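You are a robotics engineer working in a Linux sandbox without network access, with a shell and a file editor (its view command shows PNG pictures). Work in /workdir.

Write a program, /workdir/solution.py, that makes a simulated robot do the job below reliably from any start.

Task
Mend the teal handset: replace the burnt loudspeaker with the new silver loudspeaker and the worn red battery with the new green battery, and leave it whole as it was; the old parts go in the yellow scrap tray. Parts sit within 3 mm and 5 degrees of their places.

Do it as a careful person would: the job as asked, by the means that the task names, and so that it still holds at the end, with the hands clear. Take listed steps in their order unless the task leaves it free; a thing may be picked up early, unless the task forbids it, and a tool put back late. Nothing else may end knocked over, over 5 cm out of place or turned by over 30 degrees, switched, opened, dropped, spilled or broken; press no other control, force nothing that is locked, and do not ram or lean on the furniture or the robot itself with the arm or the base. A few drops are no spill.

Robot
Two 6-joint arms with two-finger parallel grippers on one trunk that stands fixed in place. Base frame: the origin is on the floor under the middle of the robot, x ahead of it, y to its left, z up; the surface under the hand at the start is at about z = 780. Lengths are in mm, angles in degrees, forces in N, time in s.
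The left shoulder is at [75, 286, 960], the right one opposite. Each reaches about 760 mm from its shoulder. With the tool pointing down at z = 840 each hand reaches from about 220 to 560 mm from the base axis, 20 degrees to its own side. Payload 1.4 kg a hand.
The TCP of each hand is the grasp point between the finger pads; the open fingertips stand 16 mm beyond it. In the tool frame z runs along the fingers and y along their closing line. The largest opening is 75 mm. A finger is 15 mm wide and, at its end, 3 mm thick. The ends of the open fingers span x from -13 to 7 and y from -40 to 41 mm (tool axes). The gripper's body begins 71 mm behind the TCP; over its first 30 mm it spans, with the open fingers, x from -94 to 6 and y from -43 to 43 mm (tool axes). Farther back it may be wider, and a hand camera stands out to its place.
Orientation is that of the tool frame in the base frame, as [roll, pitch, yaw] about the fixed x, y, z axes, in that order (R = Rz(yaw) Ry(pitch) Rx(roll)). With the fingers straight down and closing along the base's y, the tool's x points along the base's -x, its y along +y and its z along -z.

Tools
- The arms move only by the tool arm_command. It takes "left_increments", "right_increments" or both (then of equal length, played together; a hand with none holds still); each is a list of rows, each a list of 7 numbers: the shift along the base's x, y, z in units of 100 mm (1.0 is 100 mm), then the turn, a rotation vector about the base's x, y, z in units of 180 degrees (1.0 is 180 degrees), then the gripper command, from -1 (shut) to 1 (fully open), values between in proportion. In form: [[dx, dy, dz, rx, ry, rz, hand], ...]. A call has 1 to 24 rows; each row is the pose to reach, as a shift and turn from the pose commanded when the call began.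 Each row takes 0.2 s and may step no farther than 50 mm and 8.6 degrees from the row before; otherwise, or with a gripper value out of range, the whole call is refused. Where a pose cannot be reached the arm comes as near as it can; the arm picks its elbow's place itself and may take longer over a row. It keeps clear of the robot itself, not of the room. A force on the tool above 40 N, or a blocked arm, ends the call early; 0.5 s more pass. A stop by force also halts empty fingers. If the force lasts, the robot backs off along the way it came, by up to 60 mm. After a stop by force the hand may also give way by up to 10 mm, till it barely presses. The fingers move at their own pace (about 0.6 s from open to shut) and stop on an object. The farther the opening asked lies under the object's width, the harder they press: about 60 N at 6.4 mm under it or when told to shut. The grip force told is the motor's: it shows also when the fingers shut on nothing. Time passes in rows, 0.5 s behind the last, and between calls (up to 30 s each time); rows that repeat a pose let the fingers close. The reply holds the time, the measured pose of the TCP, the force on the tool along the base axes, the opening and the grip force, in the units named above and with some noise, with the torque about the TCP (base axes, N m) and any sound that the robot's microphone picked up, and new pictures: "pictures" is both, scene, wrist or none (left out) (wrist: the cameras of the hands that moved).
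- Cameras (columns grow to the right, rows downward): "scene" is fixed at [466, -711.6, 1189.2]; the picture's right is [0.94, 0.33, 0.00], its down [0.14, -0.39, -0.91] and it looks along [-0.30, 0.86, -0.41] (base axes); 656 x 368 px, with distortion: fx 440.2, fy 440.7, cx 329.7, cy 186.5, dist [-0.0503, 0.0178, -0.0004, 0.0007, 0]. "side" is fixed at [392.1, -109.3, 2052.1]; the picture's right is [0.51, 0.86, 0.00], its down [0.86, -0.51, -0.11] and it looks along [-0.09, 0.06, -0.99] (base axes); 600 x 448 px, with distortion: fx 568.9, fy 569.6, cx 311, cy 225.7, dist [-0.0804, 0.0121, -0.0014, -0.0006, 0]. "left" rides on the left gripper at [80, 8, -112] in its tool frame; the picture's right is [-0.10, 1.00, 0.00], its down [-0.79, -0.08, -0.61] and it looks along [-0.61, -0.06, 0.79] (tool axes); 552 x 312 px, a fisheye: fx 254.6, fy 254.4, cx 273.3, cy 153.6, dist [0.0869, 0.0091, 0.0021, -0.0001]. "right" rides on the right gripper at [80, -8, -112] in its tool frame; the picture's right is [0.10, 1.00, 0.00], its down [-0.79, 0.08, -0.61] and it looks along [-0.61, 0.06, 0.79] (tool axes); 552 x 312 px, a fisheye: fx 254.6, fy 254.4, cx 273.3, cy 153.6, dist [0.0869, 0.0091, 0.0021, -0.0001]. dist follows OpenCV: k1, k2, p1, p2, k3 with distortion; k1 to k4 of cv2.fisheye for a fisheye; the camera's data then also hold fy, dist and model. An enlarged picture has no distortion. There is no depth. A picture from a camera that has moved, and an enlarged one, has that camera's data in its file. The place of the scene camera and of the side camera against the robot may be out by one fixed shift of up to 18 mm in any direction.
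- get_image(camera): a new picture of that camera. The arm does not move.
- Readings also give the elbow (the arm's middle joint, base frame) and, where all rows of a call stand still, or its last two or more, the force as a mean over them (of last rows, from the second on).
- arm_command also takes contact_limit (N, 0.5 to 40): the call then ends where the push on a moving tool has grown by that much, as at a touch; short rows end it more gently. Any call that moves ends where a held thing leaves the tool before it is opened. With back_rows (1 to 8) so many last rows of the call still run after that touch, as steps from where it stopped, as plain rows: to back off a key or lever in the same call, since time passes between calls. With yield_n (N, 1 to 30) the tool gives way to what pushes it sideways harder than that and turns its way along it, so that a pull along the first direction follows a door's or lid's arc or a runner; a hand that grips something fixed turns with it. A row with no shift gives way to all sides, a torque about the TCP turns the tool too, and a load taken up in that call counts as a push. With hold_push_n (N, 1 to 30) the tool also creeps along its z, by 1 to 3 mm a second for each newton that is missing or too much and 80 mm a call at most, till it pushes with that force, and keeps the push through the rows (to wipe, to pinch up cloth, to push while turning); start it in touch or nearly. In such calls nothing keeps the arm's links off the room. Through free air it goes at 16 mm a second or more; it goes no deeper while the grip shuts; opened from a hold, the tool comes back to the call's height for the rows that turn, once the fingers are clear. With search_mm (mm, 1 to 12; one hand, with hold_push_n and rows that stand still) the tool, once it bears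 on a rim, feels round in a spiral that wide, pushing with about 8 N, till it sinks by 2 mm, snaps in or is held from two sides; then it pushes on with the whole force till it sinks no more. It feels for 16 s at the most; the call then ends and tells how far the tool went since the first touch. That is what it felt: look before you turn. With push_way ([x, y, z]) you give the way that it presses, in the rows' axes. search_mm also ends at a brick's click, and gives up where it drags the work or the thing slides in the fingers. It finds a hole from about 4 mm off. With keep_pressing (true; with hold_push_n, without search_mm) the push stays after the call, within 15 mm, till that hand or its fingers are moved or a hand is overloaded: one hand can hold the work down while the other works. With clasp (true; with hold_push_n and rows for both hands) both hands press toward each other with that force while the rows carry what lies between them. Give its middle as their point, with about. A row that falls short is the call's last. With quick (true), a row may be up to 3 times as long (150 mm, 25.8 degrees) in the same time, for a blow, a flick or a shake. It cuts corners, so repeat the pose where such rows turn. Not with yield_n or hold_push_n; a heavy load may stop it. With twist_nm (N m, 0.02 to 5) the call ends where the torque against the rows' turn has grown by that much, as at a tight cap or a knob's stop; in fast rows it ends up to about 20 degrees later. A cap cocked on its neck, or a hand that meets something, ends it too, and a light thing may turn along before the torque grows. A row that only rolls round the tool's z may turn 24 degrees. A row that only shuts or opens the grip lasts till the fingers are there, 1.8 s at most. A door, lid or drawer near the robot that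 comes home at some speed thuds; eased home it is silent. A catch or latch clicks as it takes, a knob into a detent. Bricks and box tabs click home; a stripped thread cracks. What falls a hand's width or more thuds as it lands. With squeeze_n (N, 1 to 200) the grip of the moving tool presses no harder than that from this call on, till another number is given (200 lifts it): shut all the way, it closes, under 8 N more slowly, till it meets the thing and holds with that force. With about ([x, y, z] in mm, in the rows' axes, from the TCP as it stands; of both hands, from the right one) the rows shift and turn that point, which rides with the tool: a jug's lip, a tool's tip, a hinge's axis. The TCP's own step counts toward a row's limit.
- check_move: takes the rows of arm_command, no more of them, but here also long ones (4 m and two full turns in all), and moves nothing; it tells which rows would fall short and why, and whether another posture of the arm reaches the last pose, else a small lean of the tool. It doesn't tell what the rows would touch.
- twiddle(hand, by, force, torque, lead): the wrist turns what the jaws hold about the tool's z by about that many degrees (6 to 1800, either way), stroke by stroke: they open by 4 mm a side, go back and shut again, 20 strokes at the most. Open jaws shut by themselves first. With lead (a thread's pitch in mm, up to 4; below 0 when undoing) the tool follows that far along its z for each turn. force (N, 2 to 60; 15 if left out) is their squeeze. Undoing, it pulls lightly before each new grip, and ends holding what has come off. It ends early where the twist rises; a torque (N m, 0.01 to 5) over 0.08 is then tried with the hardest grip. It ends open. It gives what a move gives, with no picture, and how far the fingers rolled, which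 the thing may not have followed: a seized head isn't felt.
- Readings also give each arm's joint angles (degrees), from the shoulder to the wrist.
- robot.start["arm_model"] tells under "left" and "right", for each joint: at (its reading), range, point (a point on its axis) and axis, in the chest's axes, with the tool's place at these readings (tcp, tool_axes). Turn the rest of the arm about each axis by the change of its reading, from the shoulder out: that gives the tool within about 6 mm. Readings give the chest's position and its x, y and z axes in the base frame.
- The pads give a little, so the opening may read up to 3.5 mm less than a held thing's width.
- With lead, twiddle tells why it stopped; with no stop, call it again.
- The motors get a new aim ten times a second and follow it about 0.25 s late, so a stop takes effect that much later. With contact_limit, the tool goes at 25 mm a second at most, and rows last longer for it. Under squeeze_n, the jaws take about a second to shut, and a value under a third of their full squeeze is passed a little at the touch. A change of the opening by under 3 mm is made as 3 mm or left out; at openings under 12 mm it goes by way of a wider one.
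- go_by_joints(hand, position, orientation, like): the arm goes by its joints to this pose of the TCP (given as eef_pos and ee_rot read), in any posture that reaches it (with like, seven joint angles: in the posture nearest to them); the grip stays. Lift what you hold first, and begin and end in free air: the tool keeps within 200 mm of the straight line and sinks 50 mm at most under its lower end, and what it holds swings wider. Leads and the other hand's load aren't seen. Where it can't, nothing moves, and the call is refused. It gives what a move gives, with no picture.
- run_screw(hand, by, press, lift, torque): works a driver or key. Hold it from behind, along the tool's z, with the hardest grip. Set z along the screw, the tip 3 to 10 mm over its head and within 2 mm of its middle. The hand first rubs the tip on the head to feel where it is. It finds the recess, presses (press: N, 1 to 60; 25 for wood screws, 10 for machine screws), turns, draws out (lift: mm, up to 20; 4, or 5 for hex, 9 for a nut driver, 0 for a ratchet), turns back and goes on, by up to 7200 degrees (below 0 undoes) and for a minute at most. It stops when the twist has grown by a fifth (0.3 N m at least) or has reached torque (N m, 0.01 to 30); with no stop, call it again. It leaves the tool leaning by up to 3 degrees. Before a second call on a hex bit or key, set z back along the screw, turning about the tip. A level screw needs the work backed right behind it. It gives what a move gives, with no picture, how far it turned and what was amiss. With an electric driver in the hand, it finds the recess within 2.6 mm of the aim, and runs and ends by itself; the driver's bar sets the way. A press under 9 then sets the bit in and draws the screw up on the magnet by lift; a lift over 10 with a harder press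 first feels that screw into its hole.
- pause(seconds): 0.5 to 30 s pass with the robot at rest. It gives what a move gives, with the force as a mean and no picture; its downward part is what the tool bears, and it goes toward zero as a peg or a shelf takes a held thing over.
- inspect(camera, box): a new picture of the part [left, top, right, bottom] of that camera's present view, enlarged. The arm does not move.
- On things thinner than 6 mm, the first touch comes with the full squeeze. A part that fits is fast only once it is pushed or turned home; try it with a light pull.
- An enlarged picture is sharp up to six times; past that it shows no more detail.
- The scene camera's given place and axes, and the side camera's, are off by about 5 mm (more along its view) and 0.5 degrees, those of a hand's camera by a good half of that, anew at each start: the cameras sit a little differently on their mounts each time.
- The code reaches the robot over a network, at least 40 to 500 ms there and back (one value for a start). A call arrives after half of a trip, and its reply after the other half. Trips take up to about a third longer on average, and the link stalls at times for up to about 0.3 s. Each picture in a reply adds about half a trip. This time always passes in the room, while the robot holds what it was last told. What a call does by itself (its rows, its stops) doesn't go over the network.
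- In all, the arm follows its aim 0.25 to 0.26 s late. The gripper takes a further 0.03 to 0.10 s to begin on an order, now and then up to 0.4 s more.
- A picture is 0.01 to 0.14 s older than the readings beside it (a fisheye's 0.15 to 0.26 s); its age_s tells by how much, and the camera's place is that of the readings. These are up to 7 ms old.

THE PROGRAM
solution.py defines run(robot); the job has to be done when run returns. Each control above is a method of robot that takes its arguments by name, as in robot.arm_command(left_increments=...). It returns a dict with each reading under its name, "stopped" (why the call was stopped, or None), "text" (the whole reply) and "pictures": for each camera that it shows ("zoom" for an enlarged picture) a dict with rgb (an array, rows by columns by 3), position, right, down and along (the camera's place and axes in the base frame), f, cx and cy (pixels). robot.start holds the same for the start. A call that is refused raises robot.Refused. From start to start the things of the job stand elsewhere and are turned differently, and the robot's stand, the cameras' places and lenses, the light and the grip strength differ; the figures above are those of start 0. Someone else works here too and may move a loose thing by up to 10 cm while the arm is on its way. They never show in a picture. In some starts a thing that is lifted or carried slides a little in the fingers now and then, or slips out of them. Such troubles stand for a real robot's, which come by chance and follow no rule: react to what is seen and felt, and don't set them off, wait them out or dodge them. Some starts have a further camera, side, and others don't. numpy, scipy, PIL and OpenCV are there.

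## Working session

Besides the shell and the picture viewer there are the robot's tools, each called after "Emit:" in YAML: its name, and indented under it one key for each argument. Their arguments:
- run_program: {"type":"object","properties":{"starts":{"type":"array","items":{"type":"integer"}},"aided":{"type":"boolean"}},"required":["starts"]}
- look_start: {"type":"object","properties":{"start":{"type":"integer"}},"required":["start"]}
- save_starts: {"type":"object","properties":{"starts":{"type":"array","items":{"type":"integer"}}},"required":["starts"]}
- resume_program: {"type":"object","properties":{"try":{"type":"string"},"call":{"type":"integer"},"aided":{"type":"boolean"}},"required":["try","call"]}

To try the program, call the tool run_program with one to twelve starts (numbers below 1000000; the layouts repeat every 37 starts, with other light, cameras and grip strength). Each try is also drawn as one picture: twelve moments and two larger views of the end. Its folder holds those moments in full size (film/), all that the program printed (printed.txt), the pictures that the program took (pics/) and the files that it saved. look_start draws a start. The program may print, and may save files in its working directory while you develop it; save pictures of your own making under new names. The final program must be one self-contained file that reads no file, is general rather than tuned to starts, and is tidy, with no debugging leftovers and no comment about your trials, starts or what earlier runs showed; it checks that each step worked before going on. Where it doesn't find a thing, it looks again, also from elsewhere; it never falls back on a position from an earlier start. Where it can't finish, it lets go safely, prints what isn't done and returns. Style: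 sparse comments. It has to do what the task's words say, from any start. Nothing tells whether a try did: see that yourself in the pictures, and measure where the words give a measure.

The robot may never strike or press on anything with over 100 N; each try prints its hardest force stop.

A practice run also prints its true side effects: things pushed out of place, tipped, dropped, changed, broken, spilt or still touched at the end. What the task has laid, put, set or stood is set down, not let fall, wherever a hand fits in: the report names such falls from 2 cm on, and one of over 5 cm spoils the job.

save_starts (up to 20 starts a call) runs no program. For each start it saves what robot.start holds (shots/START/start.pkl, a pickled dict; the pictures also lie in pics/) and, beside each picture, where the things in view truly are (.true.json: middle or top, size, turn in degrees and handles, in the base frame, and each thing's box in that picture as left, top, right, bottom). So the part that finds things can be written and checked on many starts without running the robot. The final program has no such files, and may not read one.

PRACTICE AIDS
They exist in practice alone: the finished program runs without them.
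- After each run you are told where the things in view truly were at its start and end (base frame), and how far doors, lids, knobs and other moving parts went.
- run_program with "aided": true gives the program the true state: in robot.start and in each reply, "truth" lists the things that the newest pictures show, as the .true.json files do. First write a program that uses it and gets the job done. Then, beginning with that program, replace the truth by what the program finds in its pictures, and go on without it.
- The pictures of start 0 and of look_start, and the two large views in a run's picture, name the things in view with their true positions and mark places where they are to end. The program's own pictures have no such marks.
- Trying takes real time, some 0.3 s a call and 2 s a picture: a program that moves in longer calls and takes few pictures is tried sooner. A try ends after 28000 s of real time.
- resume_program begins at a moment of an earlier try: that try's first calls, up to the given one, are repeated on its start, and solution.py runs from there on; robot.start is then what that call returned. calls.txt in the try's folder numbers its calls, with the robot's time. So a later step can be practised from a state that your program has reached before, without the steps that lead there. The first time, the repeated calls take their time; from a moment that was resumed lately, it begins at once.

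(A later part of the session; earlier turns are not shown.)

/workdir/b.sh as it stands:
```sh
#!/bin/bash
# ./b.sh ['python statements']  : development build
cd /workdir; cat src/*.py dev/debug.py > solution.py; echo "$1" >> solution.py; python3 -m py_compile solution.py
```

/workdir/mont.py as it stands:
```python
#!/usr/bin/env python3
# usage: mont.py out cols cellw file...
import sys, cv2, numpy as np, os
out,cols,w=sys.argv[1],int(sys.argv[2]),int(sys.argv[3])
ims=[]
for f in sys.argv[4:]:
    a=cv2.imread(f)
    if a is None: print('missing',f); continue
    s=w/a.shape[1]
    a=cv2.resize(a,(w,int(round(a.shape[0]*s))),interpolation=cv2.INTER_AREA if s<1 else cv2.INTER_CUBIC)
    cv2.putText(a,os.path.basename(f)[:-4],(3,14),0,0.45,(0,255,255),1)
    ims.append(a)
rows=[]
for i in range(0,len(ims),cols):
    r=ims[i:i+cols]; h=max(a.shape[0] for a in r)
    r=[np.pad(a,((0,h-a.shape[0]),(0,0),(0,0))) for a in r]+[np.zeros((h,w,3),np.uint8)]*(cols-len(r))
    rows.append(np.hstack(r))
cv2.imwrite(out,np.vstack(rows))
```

```bash
cd /workdir && cat src/c_hand.py dev/debug.py
```

```text
# ---------------------------------------------------------------- hands

CARRY = 43
STILL = np.zeros(6)


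class Hand:
    """One arm. Its `pose` is that of the middle between the fingers' flat ends."""

    def __init__(self, robot, side):
        self.robot, self.side = robot, side
        self.sign = 1 if side == 'left' else -1
        self.offset, self.bend, self.tip = np.eye(4), np.eye(4), shift(z=16)
        self.grip, self.settled, self.resting, self.helping = 1.0, True, False, False
        self.load, self.held, self.stuck, self.pushed = None, None, False, np.zeros(3)
        self.seen_low = 0.0
        self.read(robot.start)
        self.aim, self.samples = self.tool, 1
        arm = robot.start['arm_model'][side]
        used = [j for j, (low, high) in enumerate(arm['range']) if high > low]
        self.axes, self.points, self.home_angles, self.limits = (
            np.array(arm[key], float)[used] for key in ('axis', 'point', 'at', 'range'))
        self.home = pose(np.transpose(arm['tool_axes']), arm['tcp'])
        self.chest = np.array(robot.start['chest position'])
        self.eye = View(robot.start['pictures'][side])
        self.mount = inv(self.tool) @ self.eye.camera

    def read(self, reply):
        axes = Rotation.from_euler('xyz', reply[self.side + '_ee_rot'], degrees=True).as_matrix()
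        self.tool = pose(axes, reply[self.side + '_eef_pos'])
        self.force = np.array(reply[self.side + '_wrist_force'])
        self.opening = reply[self.side + '_opening']
        return reply

    @property
    def frame(self):
        """The tool's pose with the known errors of the readings taken out."""
        return self.offset @ self.tool @ self.bend

    @property
    def pose(self):
        return self.frame @ self.tip

    def reading_for(self, goal):
        return inv(self.offset) @ goal @ inv(self.bend @ self.tip)

    def straighten(self, seen, yaw):
        """Learn the wrist's error from a level thing, and return where that thing then is."""
        wrist = self.frame @ shift(z=-150)
        swing = moved(wrist, np.r_[0, 0, 0, rotvec(turn(z=yaw) @ inv(seen))]) @ inv(wrist)
        self.bend = self.bend @ inv(self.frame) @ swing @ self.frame
        return swing @ seen

    def play(self, rows, **options):
        """Rows of shift (mm) and turn (degrees) from the pose commanded now."""
        sent = [[float(v) for v in (*np.divide(row[:3], 100), *np.divide(row[3:], 180), self.grip)] for row in rows]
        reply = self.read(self.robot.arm_command(**{self.side + '_increments': sent}, **options))
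        self.resting = False
        if reply['stopped'] or 'out of reach' in reply['text']:
            self.aim, self.samples = self.tool, 0
        else:
            self.aim = moved(self.aim, rows[-1])
        self.settled = False
        self.check_load()
        return reply

    def check_load(self):
        part = self.load
        if part:
            part.pose = self.pose @ inv(self.held)
            if self.opening < part.width - 4:
                part.pose = part.pose if self.stuck else part.lying(part.pose)
                self.load, self.stuck = None, False
                raise Trouble(f'the {part.name} slipped out of the fingers')

    def settle(self):
        """Wait till the arm has come to rest."""
        for _ in range(0 if self.settled else 5):
            before = self.tool
            self.read(self.robot.pause(seconds=0.5))
            if norm(difference(before, self.tool) * (1, 1, 1, 3, 3, 3)) < 0.8:
                break
        self.settled = True
        self.check_load()

    def move(self, goal, step=35.0):
        """Go through free air. The joints stick and slip, so the commanded pose is averaged over moves."""
        way = difference(self.aim, self.reading_for(goal))
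        count = int(np.clip(np.ceil(max(norm(way[:3]) / step, norm(way[3:]) / 7.5)), 1, 24))
        if self.play([way * (k + 1) / count for k in range(count)])['stopped']:
            raise Trouble(f'the {self.side} hand was stopped on its way')
        self.settle()
        lag = difference(self.aim, self.tool)
        self.samples = 1 if norm(lag[:3]) > 5 else min(self.samples + 1, 3)
        self.aim = moved(self.aim, lag / self.samples)

    def nudge(self, way, rows=2, **options):
        """Shift the commanded pose, also against what the hand touches."""
        return self.play([np.r_[np.multiply(way, min(1, (k + 1) / rows)), 0, 0, 0] for k in range(rows + 1)], **options)

    def clear_height(self):
        if self.load:
            return TABLE + CARRY + self.held[2, 3] - self.load.bottom
        return TABLE + 70

    def rise(self):
        lack = self.clear_height() - self.pose[2, 3]
        if lack > 4:
            self.move(shift(z=lack) @ self.pose, step=10 if self.load else 25)

    def travel(self, goal):
        """Go over the things on the table to the goal, or to the clear height above it."""
        self.rise()
        goal = shift(z=max(0, self.clear_height() - goal[2, 3])) @ goal
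        for _ in range(2):
            if norm(difference(self.pose, goal)) > 4:
                self.move(goal, step=20 if self.load else 35)

    def rest(self):
        if not self.resting:
            self.travel(shift(260, 480 * self.sign, TABLE + 170) @ self.grasp(0, 0, 0, 30))
            self.resting = True

    def open(self, width):
        self.grip = float(np.clip(width / 37.5 - 1, -1, 1))
        self.play([STILL] * 2)

    def close_on(self, part):
        """Grip a part; where the fingers catch on its wider seat, try a little higher."""
        for _ in range(3):
            self.grip = -1.0
            self.play([STILL] * 3, squeeze_n=part.squeeze)
            excess = self.opening - part.width
            if abs(excess) < 1.3:
                self.load, self.seen_low = part, 0.0
                return
            self.open(part.spread)
            if excess < 0:
                break
            self.nudge((0, 0, 1))
        raise Trouble(f'the grip on the {part.name} was not right')

    def touch_down(self):
        """Sink till what the hand holds stands on something."""
        for _ in range(5):
            before = self.pose[2, 3]
            if self.nudge((0, 0, -24), 12, contact_limit=10)['stopped'] and before - self.pose[2, 3] < 2:
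                return
            if self.pose[2, 3] < TABLE - 20:
                break
        raise Trouble('nothing to set the part down on')

    def release(self):
        part, self.load, self.stuck = self.load, None, False
        self.open(part.spread)
        self.rise()

    def push(self, way, force, depth):
        """Press on step by step, up to a force or a snap, and tell whether it snapped."""
        while norm(self.pushed) < depth:
            reply = self.nudge(way)
            self.pushed = np.zeros(3) if reply['stopped'] else self.pushed + way
            if 'snap' in reply['text']:
                return True
            if reply['stopped'] or 'out of reach' in reply['text'] or self.force[2] > force:
                break
        return False

    def pull(self, force):
        """Pull upwards step by step, up to a force, and tell whether the load came free."""
        start = self.pose[2, 3]
        while self.stuck and self.pushed[2] < 40 and self.pose[2, 3] < start + 9:
            reply = self.nudge((0, 0, 2.5))
            self.pushed = np.zeros(3) if reply['stopped'] else self.pushed + (0, 0, 2.5)
            if 'pop' in reply['text'] or (self.pose[2, 3] > start + 5 and abs(self.force[2]) < 5):
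                self.stuck, self.pushed = False, np.zeros(3)
            elif reply['stopped'] or -self.force[2] > force:
                break
        self.ease()
        return not self.stuck

    def ease(self):
        """Take back the push or pull."""
        back, self.pushed = -self.pushed * (0.85, 0.85, 1), np.zeros(3)
        if back.any():
            self.nudge(back, int(norm(back) / 6) + 1)
            self.aim, self.samples = self.tool, 0

    def view(self, picture):
        view = View(picture)
        view.camera = self.frame @ inv(self.tool) @ view.camera
        self.hide_in(view)
        return view

    def hide_in(self, view):
        view.hidden += [apply(inv(view.camera) @ self.pose, solid) for solid in finger_solids(self.opening)]

    def look_around(self):
        return self.view(self.robot.get_image(camera=self.side)['pictures'][self.side])

    def look(self, points, margin=14):
        """An enlarged picture of these points."""
        self.settle()
        u = self.eye.pixels(apply(inv(self.frame @ self.mount), points))
        margin = np.maximum(margin, 36 - np.ptp(u, axis=0) / 2)
        low = np.clip(u.min(0) - margin, 0, self.eye.size - 40)
        high = np.clip(u.max(0) + margin, low + 40, self.eye.size)
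        return self.view(self.robot.inspect(camera=self.side, box=[float(v) for v in (*low, *high)])['pictures']['zoom'])

    def raised(self, part, T, rise):
        """A part's pose, slid along the camera's line of sight till it is so much higher."""
        ray = (self.frame @ self.mount)[:3, 3] - apply(T, part.middle)
        return shift(*(ray * rise / ray[2])) @ T

    def find_tips(self, axes, background):
        """Measure where the fingertips are for the camera, against a plain teal spot."""
        ray = axes @ (-0.55, 0, 0.83)
        self.move(pose(axes, background + ray * 22 / ray[2]) @ shift(x=5))
        self.open(24)
        view = self.look(apply(self.pose, [(x, y, 0) for x in (-22, 18) for y in (-25, 25)]), 0)
        view.hidden = []
        found = max((fit(view, pad_edges(self.opening), self.pose @ shift(x=x), (60, 40, 30, 20, 10, 6, 3), stiff=100)
                     for x in (-9, -3, 3)), key=merit)
        tip = inv(self.frame) @ found.pose
        if found.share < 0.75 or norm(tip[:3, 3] - (0, 0, 16)) > 15:
            raise Trouble(f'the {self.side} fingertips were not made out')
        self.tip = shift(*tip[:3, 3])

    def grasp(self, y, z, lean, yaw=0):
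        """Pose of the fingers across a part, with their lowest corner at z. They lean away from the camera."""
        above = shift(0, y, z + 5.3 * np.sin(np.radians(lean))) @ turn(z=self.sign * (yaw - 90)) @ DOWN
        return above @ shift(x=-min(0.3 * lean, 2.4)) @ turn(y=-lean)

    def angles(self, tool):
        """The joint angles at which the tool reads this pose, or None."""
        goal, q = shift(*-self.chest) @ tool, np.array([30.0, 45, 70, 60, 90, -45])
        for _ in range(25):
            T, lines = np.eye(4), []
            for axis, point, angle in zip(self.axes, self.points, q - self.home_angles):
                lines.append((T[:3, :3] @ axis, apply(T, point)))
                spin = cv2.Rodrigues(axis * np.radians(angle))[0]
                T = T @ pose(spin, point - spin @ point)
            T = T @ self.home
            miss = difference(T, goal) * (1, 1, 1, 3, 3, 3)
            if norm(miss) < 0.5:
                return q
            axes, points = np.array(lines).transpose(1, 0, 2)
            J = np.c_[np.radians(np.cross(axes, T[:3, 3] - points)), 3 * axes].T
            q = q + np.linalg.solve(J.T @ J + 0.05 * np.eye(len(q)), J.T @ miss).clip(-15, 15)
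        return None

    def reaches(self, goal, spare=0):
        """Whether the arm takes this pose with its elbow bent and its joints, as read and in truth, off their stops."""
        for tool, slack in ((goal @ inv(self.tip), 8 + spare), (self.reading_for(goal), 4)):
            q = self.angles(tool)
            if q is None or q[2] < 38 or (q < self.limits[:, 0] + slack).any() or (q > self.limits[:, 1] - slack).any():
                return False
        return True

    def lean_for(self, places, y, z, yaw=0, most=40, spare=0):
        """The least lean with which a part can be gripped at all these places, and lifted."""
        for lean in range(0, most + 1, 2):
            if all(self.reaches(shift(z=h) @ place @ self.grasp(y, z, lean, yaw), spare) for h in (30, 0) for place in places):
                return lean
        return None

# ======== development only
import pickle, sys, time, builtins, traceback, os
np.set_printoptions(precision=2, suppress=True, linewidth=190)
LOG=open('log.txt','w') if __name__!='__main__' else sys.stdout
def log(*a,**k): builtins.print(*a,file=LOG,flush=True)
def print(*a): builtins.print(*a); log('PRINT',*a)
SHOTS=[]; CALLS=[0]; LAST={}; TRUTH={}; ALL=[0]; JOB=[None]
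def overlay(view,model,P,name):
    T=inv(view.camera)@P; im=cv2.resize(view.rgb[...,::-1],None,fx=1.5,fy=1.5)
    for e in model:
        pts,u,n=visible(view,T,e)
        if not len(pts): continue
        q,ok=strongest(view,e,u,n,2); ok&=norm(q-u,axis=1)<1.3
        for a,g in zip(u,ok): cv2.circle(im,tuple(((a+.5)*1.5*8-4).astype(int)),10,(0,255,0) if g else (0,0,255),-1,cv2.LINE_AA,3)
    cv2.imwrite(name,im,[cv2.IMWRITE_JPEG_QUALITY,85])
_match=match
def match(view,model,guess,yaws=(-6,-3,0,3,6)):
    r=_match(view,model,guess,yaws); view.fits=getattr(view,'fits',[])+[(guess,r)]
    c=np.concatenate([e.points for e in model]).mean(0); d=inv(guess)@r.pose
    if hasattr(view,'n') and JOB[0]:
        log('      see v%d c%d %s %s %.2f %d'%(view.n,CALLS[0],view.side[0],LAST.get('thing'),r.share,r.count),'at',apply(r.pose,c)-[0,0,780],rotvec(r.pose),'moved',apply(d,c)-c)
        view.thing=LAST.get('thing'); view.inside=[p.name for p in JOB[0].inside]
        if r.share<.88 or ALL[0]: overlay(view,model,r.pose,'v%03d%s.jpg'%(view.n,'r'*(len(view.fits)-1)))
    return r
_fit=fit
def fit(view,model,guess,radii=(12,6,3,2),stiff=.5):
    r=_fit(view,model,guess,radii,stiff)
    if stiff==100 and hasattr(view,'n'): log('      tips v%d %.2f'%(view.n,r.share),(inv(view.pose)@r.pose)[:3,3])
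    return r
_view=Hand.view
def view(self,p):
    v=_view(self,p); v.n=len(SHOTS); v.side=self.side; v.pose=self.pose; v.opening=self.opening; v.call=CALLS[0]; v.truth=dict(TRUTH); 
    if SHOTS: SHOTS[-1]=pack(SHOTS[-1])
    SHOTS.append(v); return v
def pack(v):
    if isinstance(v,dict): return v
    d={k:x for k,x in v.__dict__.items() if k not in ('channels','rgb','fits')}; d['png']=cv2.imencode('.jpg',v.rgb,[cv2.IMWRITE_JPEG_QUALITY,97])[1]; d['fits']=[(g,tuple(r)) for g,r in getattr(v,'fits',[])]; return d
Hand.view=view
_see=Job.see
def see(self,hand,thing,*g): LAST['thing']=thing.name.replace(' ','_'); return _see(self,hand,thing,*g)
Job.see=see
_misfit=Job.misfit
def misfit(self,hand,part):
    m=_misfit(self,hand,part); log('    misfit',part.name,m,'F',hand.force,'held' if hand.load else '',hand.held[:3,3] if hand.load else ''); return m
Job.misfit=misfit
def wrap(cls,name):
    f=getattr(cls,name)
    def g(self,*a,**k):
        log('  *',name,'c%d'%CALLS[0],*[getattr(x,'name',getattr(x,'side',x if isinstance(x,(int,float)) else '%s lean %d yaw %d'%(x.hand.side,x.lean,x.yaw) if isinstance(x,Plan) else '')) for x in ((self,) if cls is Hand else ())+a])
        return f(self,*a,**k)
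    setattr(cls,name,g)
for n in ('calibrate','find','take','gauge','pull_off','hold_down','lay','insert','seat','let_go','park','discard','install','carry_over'): wrap(Job,n)
_ft=Hand.find_tips
def find_tips(self,*a): log('    correct',self.side,'bend',rotvec(self.bend),'offset',self.offset[:3,3]); _ft(self,*a)
Hand.find_tips=find_tips
_persist=Job.persist
def persist(self,step,*a):
    state={'call':CALLS[0],'hands':[{k:v for k,v in h.__dict__.items() if k not in ('robot','eye','load')} for h in self.hands],'poses':[t.pose for t in self.parts+[self.tray,self.handset]],'inside':[self.parts.index(p) for p in self.inside],'block':self.block}
    STATES.append(state); log('STEP',len(STATES)-1,'call',CALLS[0]); return _persist(self,step,*a)
Job.persist=persist; STATES=[]
class Spy:
    def __init__(s,robot): s._r=robot; s.start=robot.start; s.Refused=robot.Refused; s.note(robot.start)
    def note(s,r):
        for t in r.get('truth') or []:
            if 'centre' in t: TRUTH[t['name']]=t
    def slip(s,k,kw):
        if k!='arm_command' or not DROPS: return None
        side='left' if 'left_increments' in kw else 'right'; key=side+'_increments'; rows=np.array(kw[key]); hand=JOB[0].hands[side=='right']; part=hand.load
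        if not part or hand.stuck: return None
        name=(part.name.split()[0],'out' if part.name.split()[0] in ('red','burnt') or len(STATES)<=8 else 'in')
        if name not in DROPS: return None
        if (np.linalg.norm(rows[-1,:2])<.4 if DROPS[name]>0 else np.linalg.norm(rows[-1,:2])>.1 or rows[-1,2]<.07): return None
        tag=DROPS[name]; share=abs(DROPS.pop(name)); n=max(1,int(np.ceil(len(rows)*share))); part_rows=[list(map(float,np.r_[rows[-1,:6]*share*(i+1)/n,-1])) for i in range(n)]
        s._r.arm_command(**{key:part_rows}); s._r.arm_command(**{key:[[0]*6+[min(1,(part.width+10)/37.5-1)]]*3}); r=s._r.arm_command(**{key:[[0]*6+[-1]]*3}); CALLS[0]+=2
        r['stopped']='slip'; builtins.print('DROP',*name,tag); log('DROP',name,tag); return r
    def __getattr__(s,k):
        f=getattr(s._r,k)
        def g(**kw):
            r=s.slip(k,kw) or f(**kw); CALLS[0]+=1; s.note(r)
            if k=='arm_command':
                side='left' if 'left_increments' in kw else 'right'; rows=kw[side+'_increments']
                extra=[l[:260] for l in r['text'].split('\n') if not l.startswith(('left_','right_','chest','t:','stops so far','truth')) and 'joints allow' not in l and l.strip()]
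                extra=[l.replace("the force on the tool changed by as much as was asked; the commanded pose now lies on the row's line, as far along as the tool got",'touch') for l in extra]
                log('        c%d %s t%.0f n%d'%(CALLS[0],side[0],r['t'],len(rows)),np.round(np.array(rows[-1][:3])*100,1),'->',np.array(r[side+'_eef_pos'])-[0,0,780],'F',np.array(r[side+'_wrist_force']),'op',r[side+'_opening'],'q%.0f/%.0f'%tuple(r[side+'_joint angles'][3:5]),*[' > '+l for l in extra])
            if k=='pause': log('        c%d pause'%CALLS[0],*[np.array(r[x+'_eef_pos'])-[0,0,780] for x in [LAST.get('side','left')]])
            else: LAST['side']=side if k=='arm_command' else LAST.get('side','left')
            return r
        return g
def dump():
    out=[pack(v) for v in SHOTS]
    pickle.dump(out,open('shots.pkl','wb')); pickle.dump(STATES,open('states.pkl','wb'))
def loadshots(run):
    out=[]
    for d in pickle.load(open(run+'/shots.pkl','rb')):
        v=View.__new__(View); v.__dict__.update(d); v.channels={}
        if 'png' in d: v.rgb=cv2.imdecode(d['png'],1)
        out.append(v)
    return out
RESUME=None; STOP=None; HELP=False; DROPS={}
def random_drops(robot,n):
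    import random; R=random.Random(int(robot.start['left_eef_pos'][0]*10+robot.start['right_eef_pos'][1]*1000)+SEED)
    for k in R.sample([('cover','out'),('red','out'),('inner','out'),('burnt','out'),('silver','in'),('inner','in'),('green','in'),('cover','in')],n): DROPS[k]=round(R.uniform(.02,1),2) if R.random()>LIFT else -round(R.uniform(.3,1),2)
NDROPS=0; SEED=0; LIFT=.5
_pull=Hand.pull
def pull(self,force): return False if HELP and force<20 else _pull(self,force)
Hand.pull=pull
_init=Job.__init__
def init(self,robot):
    JOB[0]=self
    if RESUME:
        now=robot.start; robot.start=pickle.load(open('/workdir/shots/%d/start.pkl'%int(RESUME[0].split('start')[1]),'rb'))
    _init(self,robot)
    if RESUME:
        STATES.extend(pickle.load(open('/workdir/runs/%s/states.pkl'%RESUME[0],'rb'))[:RESUME[1]+1]); st=STATES.pop(); CALLS[0]=st['call']
        for h,d in zip(self.hands,st['hands']): h.__dict__.update(d); h.read(now)
        for t,p in zip(self.parts+[self.tray,self.handset],st['poses']): t.pose=p
        self.set_inside([self.parts[i] for i in st['inside']]); self.block=st['block']
Job.__init__=init
_steps=Job.steps
def steps(self): return _steps(self)[RESUME[1] if RESUME else 0:STOP]
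Job.steps=steps
_run=run
def run(robot):
    t=time.time(); random_drops(robot,NDROPS)
    try: _run(Spy(robot))
    except Exception: log(traceback.format_exc()); builtins.print(traceback.format_exc()[-600:])
    finally: log('real time',time.time()-t,'calls',CALLS[0],'pictures',len(SHOTS)); dump()
```

```bash
cd /workdir && ./b.sh 'TRIES=5; NDROPS=3; LIFT=0' && echo ok && cat pre.sh x.sh && cat dev/raw.py
```

```text
ok
#!/bin/bash
# context before each PRINT Trouble: pre.sh run n
grep -n -B${2:-6} "PRINT Trouble" runs/$1/log.txt | cut -c1-${3:-215}
#!/bin/bash
cd /workdir; cat src/*.py dev/debug.py $1 > /tmp/x_$$.py; shift; python3 /tmp/x_$$.py "$@"
# raw pictures: x.sh dev/raw.py cols cellw run:n ...
out=[]; C={}
for a in sys.argv[3:]:
    run,n=a.split(':'); run=run.replace('_','_start')
    if run not in C: C[run]=loadshots('runs/'+run)
    v=C[run][int(n)]; f='/tmp/%s_%s.jpg'%(run,n); out.append(f); cv2.imwrite(f,v.rgb[...,::-1])
import subprocess; subprocess.run(['python3','mont.py','/tmp/m.jpg']+sys.argv[1:3]+out)
```

Emit:
run_program:
  starts: [23,39,40,42]

```text
start 23: the program ran to its end; ended at 1317 s after 1325 calls; force stops 0; side effects: none; picture: runs/047_start23/film.png
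truly, at the start (base frame, mm): silver loudspeaker middle [409.0, -57.0, 797.0], turned -87.0 degrees; green battery middle [412.0, -115.0, 797.0], turned -87.0 degrees; teal handset middle [460.0, 100.0, 797.0], turned -90.0 degrees; inner frame middle [460.0, 100.0, 805.0], turned -90.0 degrees; teal cover middle [460.0, 100.0, 809.0], turned -90.0 degrees; yellow scrap tray top [455.0, 290.0, 784.0], turned -90.0 degrees; steel phone holder middle [460.0, 100.0, 789.0], turned -90.0 degrees; yellow scrap tray middle [455.0, 290.0, 790.0], turned -90.0 degrees; spares block middle [405.0, -94.0, 787.0], turned -87.0 degrees; speaker board middle [575.0, 100.0, 781.0], turned -90.0 degrees; soldering iron middle [615.0, 226.0, 811.0], turned 0.0 degrees; iron rest middle [615.0, 235.0, 800.0], turned -90.0 degrees
truly, at the end (base frame, mm): teal handset middle [460.0, 99.0, 797.0], turned -90.0 degrees; inner frame middle [460.0, 99.0, 805.0], turned -90.0 degrees; teal cover middle [460.0, 99.0, 809.0], turned -90.0 degrees; burnt loudspeaker middle [458.0, 211.0, 783.0], turned 87.0 degrees; worn red battery middle [457.0, 284.0, 787.0], turned -90.0 degrees; yellow scrap tray top [455.0, 290.0, 784.0], turned -90.0 degrees; yellow scrap tray middle [455.0, 290.0, 790.0], turned -90.0 degrees; iron cord middle [602.0, 498.0, 786.0]
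truly, parts that move: station heat knob turns from -120 (shut) to 120 (open) degrees: -120 at the start, -120 to -120 on the way, -120 at the end
DROP red out 0.32
Trouble: the red battery slipped out of the fingers.
DROP burnt out 0.27
Trouble: the burnt loudspeaker slipped out of the fingers.
Trouble: the burnt loudspeaker was not found.
Trouble: the burnt loudspeaker was not found.
Trouble: the burnt loudspeaker was not found.
Trouble: the burnt loudspeaker was not found.
DROP cover in 0.98
Trouble: the cover slipped out of the fingers.
Trouble: the burnt loudspeaker was not found.
Trouble: the burnt loudspeaker was not found.
Trouble: the burnt loudspeaker was not found.
Trouble: the burnt loudspeaker was not found.
Trouble: the burnt loudspeaker was not found.
Not done: scrap the burnt loudspeaker.

start 39: the program ran to its end; ended at 613 s after 628 calls; force stops 0; side effects: none; picture: runs/047_start39/film.png
truly, at the start (base frame, mm): silver loudspeaker middle [507.0, -185.0, 797.0], turned -70.0 degrees; green battery middle [527.0, -239.0, 797.0], turned -70.0 degrees; teal handset middle [460.0, 0.0, 797.0], turned -90.0 degrees; inner frame middle [460.0, 0.0, 805.0], turned -90.0 degrees; teal cover middle [460.0, 0.0, 809.0], turned -90.0 degrees; yellow scrap tray top [455.0, 190.0, 784.0], turned -90.0 degrees; yellow scrap tray middle [455.0, 190.0, 790.0], turned -90.0 degrees; steel phone holder middle [460.0, 0.0, 789.0], turned -90.0 degrees; soldering iron middle [615.0, 126.0, 811.0], turned 0.0 degrees; iron rest middle [615.0, 135.0, 800.0], turned -90.0 degrees; speaker board middle [575.0, 0.0, 781.0], turned -90.0 degrees; spares block middle [513.0, -220.0, 787.0], turned -70.0 degrees; iron cord middle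 [602.0, 398.0, 786.0]
truly, at the end (base frame, mm): silver loudspeaker middle [459.0, 42.0, 800.0], turned -89.0 degrees; green battery middle [459.0, -10.0, 806.0], turned -90.0 degrees; teal handset middle [459.0, -1.0, 797.0], turned -90.0 degrees; inner frame middle [459.0, -1.0, 805.0], turned -90.0 degrees; teal cover middle [459.0, -1.0, 809.0], turned -90.0 degrees; burnt loudspeaker middle [455.0, 233.0, 787.0], turned -74.0 degrees; worn red battery middle [455.0, 181.0, 787.0], turned -90.0 degrees; yellow scrap tray top [455.0, 190.0, 784.0], turned -90.0 degrees; yellow scrap tray middle [455.0, 190.0, 790.0], turned -90.0 degrees; iron cord middle [602.0, 398.0, 786.0]; spares block middle [513.0, -220.0, 787.0], turned -70.0 degrees
DROP cover out 0.93
Trouble: the cover slipped out of the fingers.
DROP inner out 0.17
Trouble: the inner frame slipped out of the fingers.
DROP silver in 0.57
Trouble: the silver loudspeaker slipped out of the fingers.
The handset is mended and the old parts are in the scrap tray.

start 40: the program ran to its end; ended at 752 s after 589 calls; force stops 0; side effects: none; picture: runs/047_start40/film.png
truly, at the start (base frame, mm): silver loudspeaker middle [430.0, -233.0, 797.0], turned -80.0 degrees; green battery middle [441.0, -290.0, 797.0], turned -80.0 degrees; teal handset middle [410.0, -50.0, 797.0], turned -90.0 degrees; inner frame middle [410.0, -50.0, 805.0], turned -90.0 degrees; teal cover middle [410.0, -50.0, 809.0], turned -90.0 degrees; yellow scrap tray top [405.0, 140.0, 784.0], turned -90.0 degrees; spares block middle [431.0, -270.0, 787.0], turned -80.0 degrees; yellow scrap tray middle [405.0, 140.0, 790.0], turned -90.0 degrees; steel phone holder middle [410.0, -50.0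, 789.0], turned -90.0 degrees; speaker board middle [525.0, -50.0, 781.0], turned -90.0 degrees; soldering iron middle [565.0, 76.0, 811.0], turned 0.0 degrees; iron rest middle [565.0, 85.0, 800.0], turned -90.0 degrees
truly, at the end (base frame, mm): silver loudspeaker middle [409.0, -7.0, 800.0], turned -90.0 degrees; green battery middle [409.0, -58.0, 806.0], turned -90.0 degrees; teal handset middle [408.0, -48.0, 797.0], turned -90.0 degrees; inner frame middle [408.0, -48.0, 805.0], turned -90.0 degrees; teal cover middle [408.0, -48.0, 809.0], turned -90.0 degrees; burnt loudspeaker middle [404.0, 183.0, 787.0], turned -94.0 degrees; worn red battery middle [406.0, 130.0, 787.0], turned -90.0 degrees; yellow scrap tray top [405.0, 140.0, 784.0], turned -90.0 degrees; spares block middle [431.0, -270.0, 787.0], turned -80.0 degrees; iron cord middle [552.0, 348.0, 786.0]; yellow scrap tray middle [405.0, 140.0, 790.0], turned -90.0 degrees; SIM adapter middle [632.0, 373.0, 781.0], turned 4.0 degrees; plastic card middle [666.0, 406.0, 780.0], turned -178.0 degrees
DROP red out 0.44
Trouble: the red battery slipped out of the fingers.
DROP inner out 0.14
Trouble: the inner frame slipped out of the fingers.
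DROP green in 0.66
Trouble: the green battery slipped out of the fingers.
The handset is mended and the old parts are in the scrap tray.

start 42: the program ran to its end; ended at 412 s after 363 calls; force stops 0; side effects: none; picture: runs/047_start42/film.png
truly, at the start (base frame, mm): silver loudspeaker middle [348.0, -190.0, 797.0], turned -117.0 degrees; green battery middle [322.0, -241.0, 797.0], turned -117.0 degrees; teal handset middle [410.0, 0.0, 797.0], turned -90.0 degrees; inner frame middle [410.0, 0.0, 805.0], turned -90.0 degrees; teal cover middle [410.0, 0.0, 809.0], turned -90.0 degrees; yellow scrap tray top [405.0, 190.0, 784.0], turned -90.0 degrees; spares block middle [326.0, -219.0, 787.0], turned -117.0 degrees; steel phone holder middle [410.0, 0.0, 789.0], turned -90.0 degrees; yellow scrap tray middle [405.0, 190.0, 790.0], turned -90.0 degrees; speaker board middle [525.0, 0.0, 781.0], turned -90.0 degrees; soldering iron middle [565.0, 126.0, 811.0], turned 0.0 degrees; iron rest middle [565.0, 135.0, 800.0], turned -90.0 degrees
truly, at the end (base frame, mm): silver loudspeaker middle [368.0, -195.0, 789.0], turned -152.0 degrees; green battery middle [321.0, -242.0, 797.0], turned -117.0 degrees; teal handset middle [410.0, -3.0, 797.0], turned -90.0 degrees; inner frame middle [304.0, 61.0, 786.0], turned -90.0 degrees; teal cover middle [308.0, 202.0, 784.0], turned -90.0 degrees; worn red battery middle [404.0, 175.0, 787.0], turned -90.0 degrees; yellow scrap tray top [405.0, 190.0, 784.0], turned -90.0 degrees; spares block middle [326.0, -219.0, 787.0], turned -117.0 degrees; iron cord middle [552.0, 398.0, 786.0]; yellow scrap tray middle [405.0, 190.0, 790.0], turned -90.0 degrees; SIM adapter middle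 [632.0, 423.0, 781.0], turned 4.0 degrees; station heat knob middle [649.0, 414.0, 807.0], turned to -120.0 degrees (shut -120.0, open 120.0); plastic card middle [666.0, 456.0, 780.0], turned -178.0 degrees
truly, parts that move: station heat knob turns from -120 (shut) to 120 (open) degrees: -120 at the start, -120 to -120 on the way, -120 at the end
DROP cover out 0.5
Trouble: the cover slipped out of the fingers.
DROP inner out 0.68
Trouble: the inner frame slipped out of the fingers.
Trouble: the silver loudspeaker slipped out of the fingers.
Trouble: the fingers did not get round the silver loudspeaker.
Trouble: the fingers did not get round the silver loudspeaker.
Trouble: the fingers did not get round the silver loudspeaker.
Trouble: the fingers did not get round the silver loudspeaker.
Not done: fit the silver loudspeaker; fit the inner frame; fit the green battery; fit the cover.
```

```bash
cd /workdir && grep -n "STEP 8" runs/047_start42/log.txt; sed -n "$(grep -n 'STEP 8' runs/047_start42/log.txt | cut -d: -f1),\$p" runs/047_start42/log.txt | cut -c1-210 | head -90
```

```text
321:STEP 8 call 250
STEP 8 call 250
  * let_go c250
  * install c250 silver loudspeaker
  * take c250 silver loudspeaker right lean 4 yaw 0
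  * find c250 silver loudspeaker 
        c251 l t301 n9 [-141.2  250.1   85.2] -> [264.1 484.7 188.2] F [-0.2  0.  -0.3] op 74.9 q107/73
        c252 pause [264.1 484.8 188.2]
        c253 r t304 n9 [ 84.4 289.2 -85.2] -> [ 348.8 -192.5  102.3] F [-1.5 -1.9 -0.5] op 74.9 q107/55
        c254 pause [ 348.8 -192.5  102.4]
        c255 r t306 n1 [-2.9  4.3  0.8] -> [ 346.1 -187.1  103.6] F [-0.4 -0.6 -0.9] op 74.9 q106/55
        c256 pause [ 346.2 -187.   103.6]
      see v52 c257 r silver_loudspeaker 1.00 56 at [ 346.57 -190.76   17.48] [ -0.82   0.93 -25.44] moved [0.95 0.66 7.1 ]
        c258 r t309 n2 [  2.1   0.3 -38.8] -> [ 347.4 -186.4   65.5] F [0.2 0.7 1.1] op 32.4 q113/45
        c259 pause [ 347.7 -186.3   65.5]
      see v53 c260 r silver_loudspeaker 1.00 56 at [ 347.56 -191.26   17.35] [ -0.78   0.95 -25.44] moved [ 1.11 -0.02 -0.12]
        c261 r t312 n2 [  0.8  -1.  -19.4] -> [ 347.5 -186.3   46.4] F [-1.1  0.   1.8] op 32.4 q115/40
        c262 pause [ 347.4 -186.3   46.1]
      see v54 c263 r silver_loudspeaker 1.00 56 at [ 347.51 -190.82   17.72] [ -0.93   0.86 -25.44] moved [-0.24  0.36  0.38]
        c264 r t314 n3 [  0.2  -0.2 -10.8] -> [ 348.7 -185.4   35.3] F [-0.6 -0.7  1.3] op 32.4 q115/38
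        c265 pause [ 348.6 -185.4   35.4]
      see v55 c266 r silver_loudspeaker 1.00 56 at [ 347.83 -190.1    16.9 ] [ -0.57   0.58 -25.44] moved [-0.02  0.81 -0.81]
        c267 r t317 n1 [ 0.2 -0.1 -1. ] -> [ 347.3 -186.4   34. ] F [-1.7 -0.4 -0.6] op 32.4 q116/38
        c268 pause [ 347.6 -185.9   33.7]
        c269 pause [ 347.6 -185.9   33.7]
      see v56 c270 r silver_loudspeaker 1.00 56 at [ 347.81 -190.35   17.45] [ -0.51   0.41 -25.44] moved [ 0.09 -0.24  0.55]
        c271 r t320 n1 [ 0.3 -0.6  0.7] -> [ 347.7 -186.5   35.3] F [2.4 2.1 0.3] op 32.4 q116/38
        c272 pause [ 347.7 -186.5   35.2]
      see v57 c273 r silver_loudspeaker 1.00 56 at [ 348.01 -190.52   17.25] [ -0.57   0.42 -25.44] moved [ 0.25 -0.07 -0.19]
        c274 r t324 n3 [0. 0. 0.] -> [ 348.2 -186.    35.4] F [-1.7 -0.5  0.2] op 18.4 q116/38
        c275 r t325 n4 [-0.2  1.  32.2] -> [ 347.3 -186.6   49.7] F [ 0.7 -0.7 -2.5] op 0.0 q115/41  > stopped in row 2 (right hand): the held thing left the tool; the commanded pose is now the measured one
PRINT Trouble: the silver loudspeaker slipped out of the fingers.
  * let_go c275
        c276 r t326 n2 [ 0.   0.  38.6] -> [ 347.4 -187.2   88. ] F [-0.2  0.2 -1.5] op 0.0 q111/49
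        c277 pause [ 347.5 -187.1   88. ]
  * install c277 silver loudspeaker
  * take c277 silver loudspeaker right lean 4 yaw 0
  * find c277 silver loudspeaker 
        c278 r t329 n1 [ 0.4 -0.9 15.2] -> [ 348.1 -186.7  103.2] F [-1.3 -0.3  0. ] op 74.9 q106/55
        c279 pause [ 348.1 -186.7  103.2]
      see v58 c280 r silver_loudspeaker 1.00 56 at [ 366.86 -194.86    8.79] [ -0.53   0.74 -25.44] moved [19.46  5.13  2.99]
        c281 r t332 n2 [ 20.3  -4.2 -47.2] -> [ 367.7 -192.2   55.8] F [-0.7 -0.1 -0.6] op 50.0 q109/44
        c282 pause [ 367.7 -191.8   55.7]
        c283 pause [ 367.7 -191.8   55.7]
      see v59 c284 r silver_loudspeaker 1.00 56 at [ 367.83 -195.89    9.55] [ -0.79   0.71 -25.44] moved [ 1.31 -0.52  0.77]
        c285 r t336 n2 [  0.9  -0.9 -18.2] -> [ 368.8 -192.8   38.9] F [-0.7  0.4  1.3] op 32.0 q111/41
        c286 pause [ 368.8 -192.8   38.9]
      see v60 c287 r silver_loudspeaker 1.00 56 at [ 367.87 -195.97    9.59] [ -0.95   0.64 -25.43] moved [ 0.07 -0.06  0.04]
        c288 r t339 n3 [ -0.1  -0.1 -11.4] -> [ 369.2 -192.2   29.5] F [2.3 1.5 5.7] op 32.0 q112/38
        c289 pause [ 369.1 -192.2   29.4]
      see v61 c290 r silver_loudspeaker 1.00 56 at [ 367.48 -195.58    9.08] [ -1.07   0.41 -25.43] moved [-0.52  0.2  -0.51]
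        c291 r t341 n1 [-0.5  0.3 -1.4] -> [ 368.9 -191.8   29. ] F [ 0.  -0.3 10.1] op 32.0 q112/38
        c292 pause [ 368.9 -191.9   29.1]
      see v62 c293 r silver_loudspeaker 1.00 56 at [ 367.35 -195.21    8.39] [ -1.06   0.41 -25.43] moved [-0.27  0.29 -0.68]
        c294 r t344 n1 [-0.3  0.2 -1.6] -> [ 368.8 -192.    28.8] F [ 0.7  0.  13.3] op 32.0 q112/38
        c295 pause [ 368.8 -192.    28.8]
      see v63 c296 r silver_loudspeaker 1.00 56 at [ 367.25 -195.27    8.11] [ -1.13   0.44 -25.43] moved [-0.07 -0.1  -0.28]
PRINT Trouble: the fingers did not get round the silver loudspeaker.
  * let_go c296
        c297 r t346 n3 [ 0.3 -0.  61.7] -> [ 367.6 -190.2   84.4] F [ 1.7 -0.5 -1.8] op 32.0 q106/50
        c298 pause [ 367.8 -190.5   84.9]
  * install c298 silver loudspeaker
  * take c298 silver loudspeaker right lean 4 yaw 0
  * find c298 silver loudspeaker 
        c299 r t349 n1 [-0.7 -1.  16. ] -> [ 366.7 -192.8  101.8] F [-0.6 -0.9 -0.7] op 74.9 q102/56
        c300 pause [ 366.7 -192.8  101.8]
      see v64 c301 r silver_loudspeaker 1.00 56 at [ 366.85 -195.78    9.43] [ -0.95   0.72 -25.43] moved [-0.15 -0.66  1.31]
        c302 r t352 n2 [  0.9   0.5 -46.1] -> [ 368.8 -193.4   56. ] F [-1.7 -0.2  0.1] op 55.1 q109/44
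        c303 pause [ 368.8 -193.1   55.7]
        c304 pause [ 368.9 -193.1   55.6]
      see v65 c305 r silver_loudspeaker 1.00 56 at [ 367.73 -195.8     9.37] [ -0.89   0.69 -25.43] moved [ 0.8   0.36 -0.05]
        c306 r t356 n2 [  0.4   0.  -18.7] -> [ 370.2 -192.3   38.6] F [1.7 1.3 0.9] op 32.0 q111/40
        c307 pause [ 369.7 -192.4   38.3]
      see v66 c308 r silver_loudspeaker 1.00 56 at [ 367.59 -195.6     9.4 ] [ -1.03   0.61 -25.43] moved [-0.21  0.12  0.03]
        c309 r t359 n3 [ -0.6   0.1 -11.2] -> [ 370.1 -192.5   28.8] F [ 0.4  1.7 11.2] op 32.0 q111/39
        c310 pause [ 370.  -192.5   28.8]
      see v67 c311 r silver_loudspeaker 1.00 56 at [ 367.5  -195.64    8.2 ] [ -0.95   0.44 -25.43] moved [-0.05 -0.05 -1.21]
        c312 r t361 n1 [-0.6 -0.  -2. ] -> [ 369.7 -192.3   28.4] F [ 3.   1.8 17.8] op 32.0 q112/38
        c313 pause [ 369.6 -192.3   28.4]
      see v68 c314 r silver_loudspeaker 1.00 56 at [ 366.74 -195.74    8.05] [ -1.     0.55 -25.43] moved [-0.65 -0.41 -0.16]
PRINT Trouble: the fingers did not get round the silver loudspeaker.
  * let_go c314
        c315 r t364 n3 [ 0.8  0.1 61.9] -> [ 369.8 -193.5   83.6] F [-0.2  0.3 -2. ] op 32.0 q106/50
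        c316 pause [ 369.9 -193.5   83.5]
  * install c316 silver loudspeaker
  * take c316 silver loudspeaker right lean 4 yaw 0
  * find c316 silver loudspeaker 
        c317 r t367 n1 [ 0.2 -0.8  1.6] -> [ 369.7 -193.9   85.7] F [ 0.   1.1 -1.2] op 74.9 q106/50
        c318 pause [ 369.8 -193.9   85.8]
        c319 r t369 n1 [-2.6  0.7 15.7] -> [ 368.2 -191.8  100.9] F [-3.3 -2.7  0.1] op 74.9 q102/56
        c320 pause [ 368.4 -191.6  101. ]
```

View /workdir/runs/047_start42/film.png

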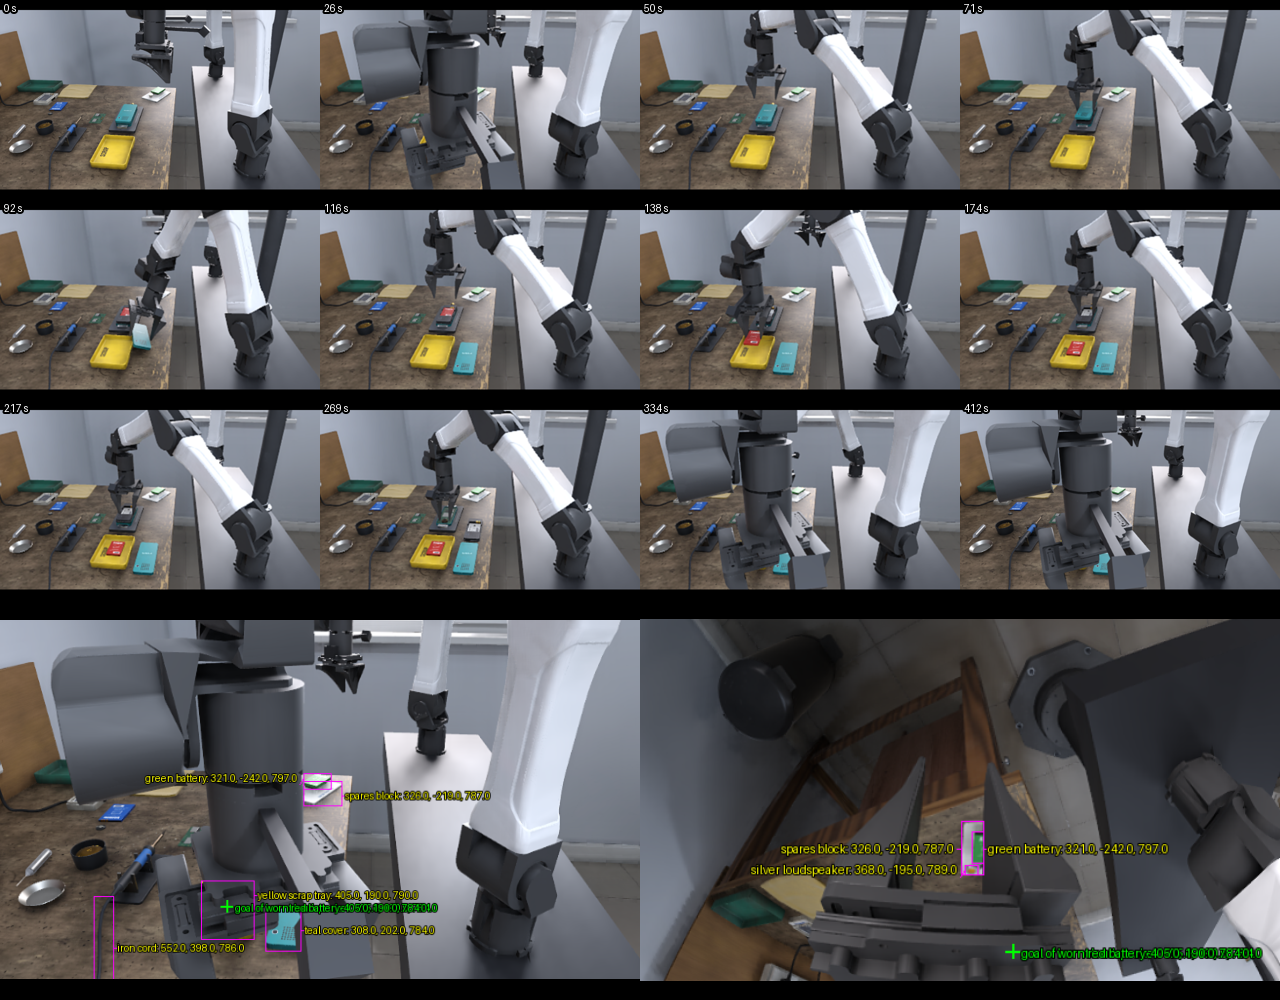

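```bash
cd /workdir && ./x.sh dev/raw.py 3 420 047_42:52 047_42:57 047_42:58 047_42:60 047_42:62 047_42:68; ls runs/047_start42 runs/047_start42/pics | head -30; ls dev
```

```text
runs/047_start42:
calls.txt
film
film.png
log.txt
pics
printed.txt
shots.pkl
solution.py
states.pkl
v014.jpg
v014r.jpg
v014rr.jpg
v014rrr.jpg
v014rrrr.jpg
v014rrrrr.jpg
v016.jpg
v016r.jpg
v016rr.jpg

runs/047_start42/pics:
000_left.json
000_left.png
000_right.json
000_right.png
000_scene.json
000_scene.png
000_side.json
000_side.png
006_zoom.json
align.py
arms.py
ba.py
ba2.py
cond.py
debug.py
e1.py
e10.py
e11.py
e12.py
e13.py
e14.py
e15.py
e16.py
e17.py
e18.py
e19.py
e2.py
e3.py
e4.py
e5.py
e6.py
e7.py
e8.py
e9.py
fing.py
fing2.py
k2.py
k3.py
kin.py
lib0.py
lib1.py
m0.py
meas.py
orth.py
raw.py
reg.py
show.py
slides.py
t1.py
t2.py
t3.py
t4.py
t5.py
t6.py
takes.py
tilt.py
vis0.py
```

View /tmp/m.jpg

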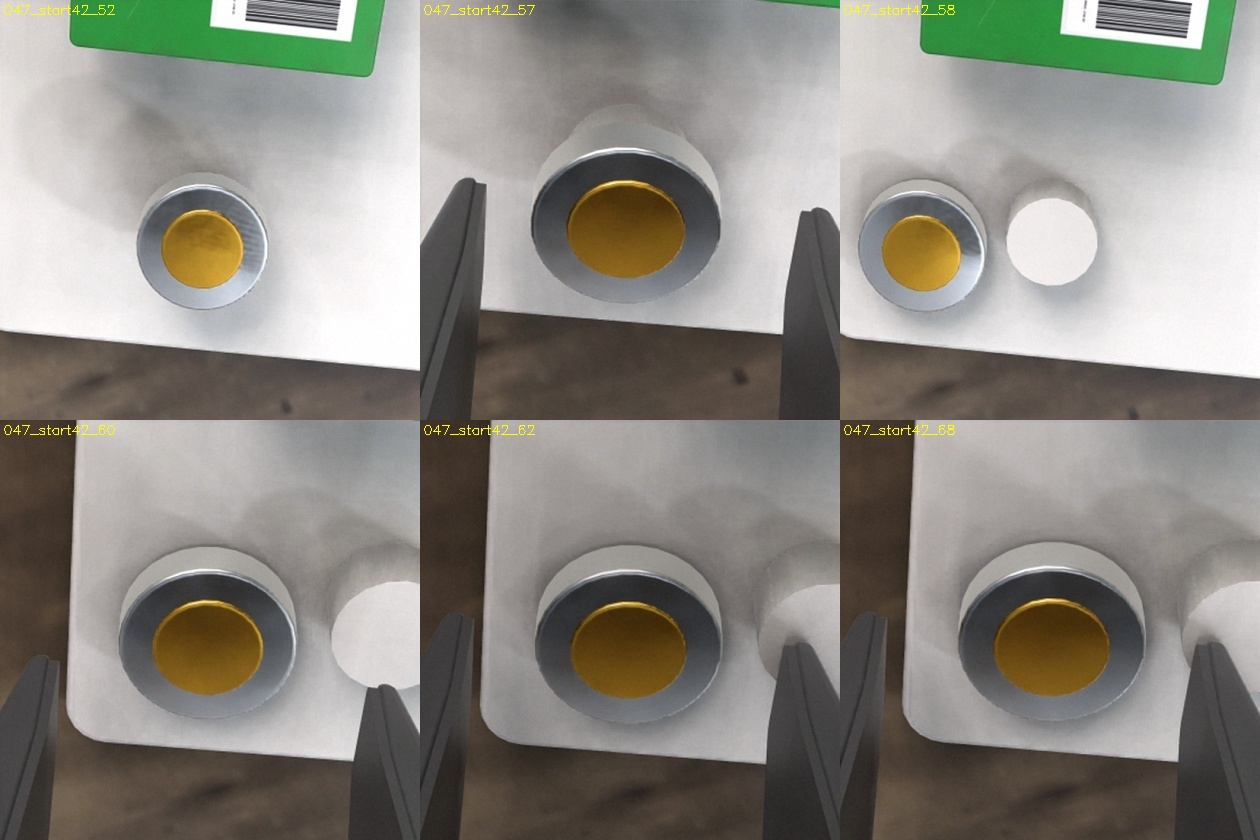

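```bash
cd /workdir && grep -l "slipped" runs/0[34]*/log.txt | while read f; do n=$(grep -c "slipped" $f); d=$(grep -c "^DROP" $f); [ $n -gt $d ] && echo $f $n $d; done; grep -n -B9 -A12 "PRINT Trouble: the burnt loudspeaker slipped" runs/045_start40/log.txt | cut -c1-220 | head -40; cat dev/takes.py; cat dev/slides.py
```

```text
runs/045_start40/log.txt 4 3
runs/047_start42/log.txt 3 2
import sys,glob,re
for f in sorted(sum([glob.glob('runs/%s/log.txt'%a) for a in sys.argv[1:]],[])):
    L=open(f).read().split('\n'); out=[]
    for i,l in enumerate(L):
        m=re.match(r'  \* take c\d+ (\w+) .*?(left|right) lean (\d+)',l)
        if not m: continue
        n=0; F=0; ops=[]; j=i+1
        while j<len(L) and not re.match(r'  \* (take|lay|carry|pull|let_go)',L[j]):
            a=L[j]; j+=1
            k=re.search(r' n(\d+) \[(.*?)\] -> \[(.*?)\] F \[(.*?)\] op ([\d.]+)',a)
            if 'see v' in a and not ops: n+=1
            if k:
                if k[1]=='3' and not any(float(x) for x in k[2].split()): ops.append(k[5]+('!' if 'stopped' in a else ''))
                elif not ops: F=float(k[4].split()[2])
        out.append('%s/%s%s n%d F%.0f%s'%(m[1][:3],m[2][0],m[3],n,F,'' if len(ops)==1 else ' '+','.join(ops)))
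    print(f.split('/')[1][:12],' | '.join(out))
import sys,glob,re
import numpy as np
for f in sorted(sum([glob.glob('runs/%s/log.txt'%a) for a in sys.argv[1:]],[])):
    L=open(f).read().split('\n'); held=None; last=''
    for i,l in enumerate(L):
        m=re.match(r'  \* take c\d+ (\w+)',l)
        if m: part=m[1]; held=None
        k=re.search(r' n(\d+) \[(.*?)\] -> \[(.*?)\] F \[(.*?)\] op ([\d.]+)',l)
        if k:
            last=l
            if k[1]=='3' and not any(float(x) for x in k[2].split()): held=part
            if k[1]=='2' and not any(float(x) for x in k[2].split()): held=None
            if 'left the tool' in l or 'slid' in l or 'thud' in l: print(f[5:16],l.strip()[:220])
        s=re.search(r'see v(\d+) c\d+ \w (\w+) ([\d.]+) \d+ at \[(.*?)\] \[(.*?)\] moved \[(.*?)\]',l)
        if s and held and s[2].startswith(held):
            mv=np.array(s[6].split(),float); r=np.array(s[5].split(),float)
            if np.linalg.norm(mv)>2.6 or np.abs(r[:2]).max()>5: print(f[5:16],'v'+s[1],s[2],s[3],'rot',r,'moved',mv,'|',last.strip()[:45])
```

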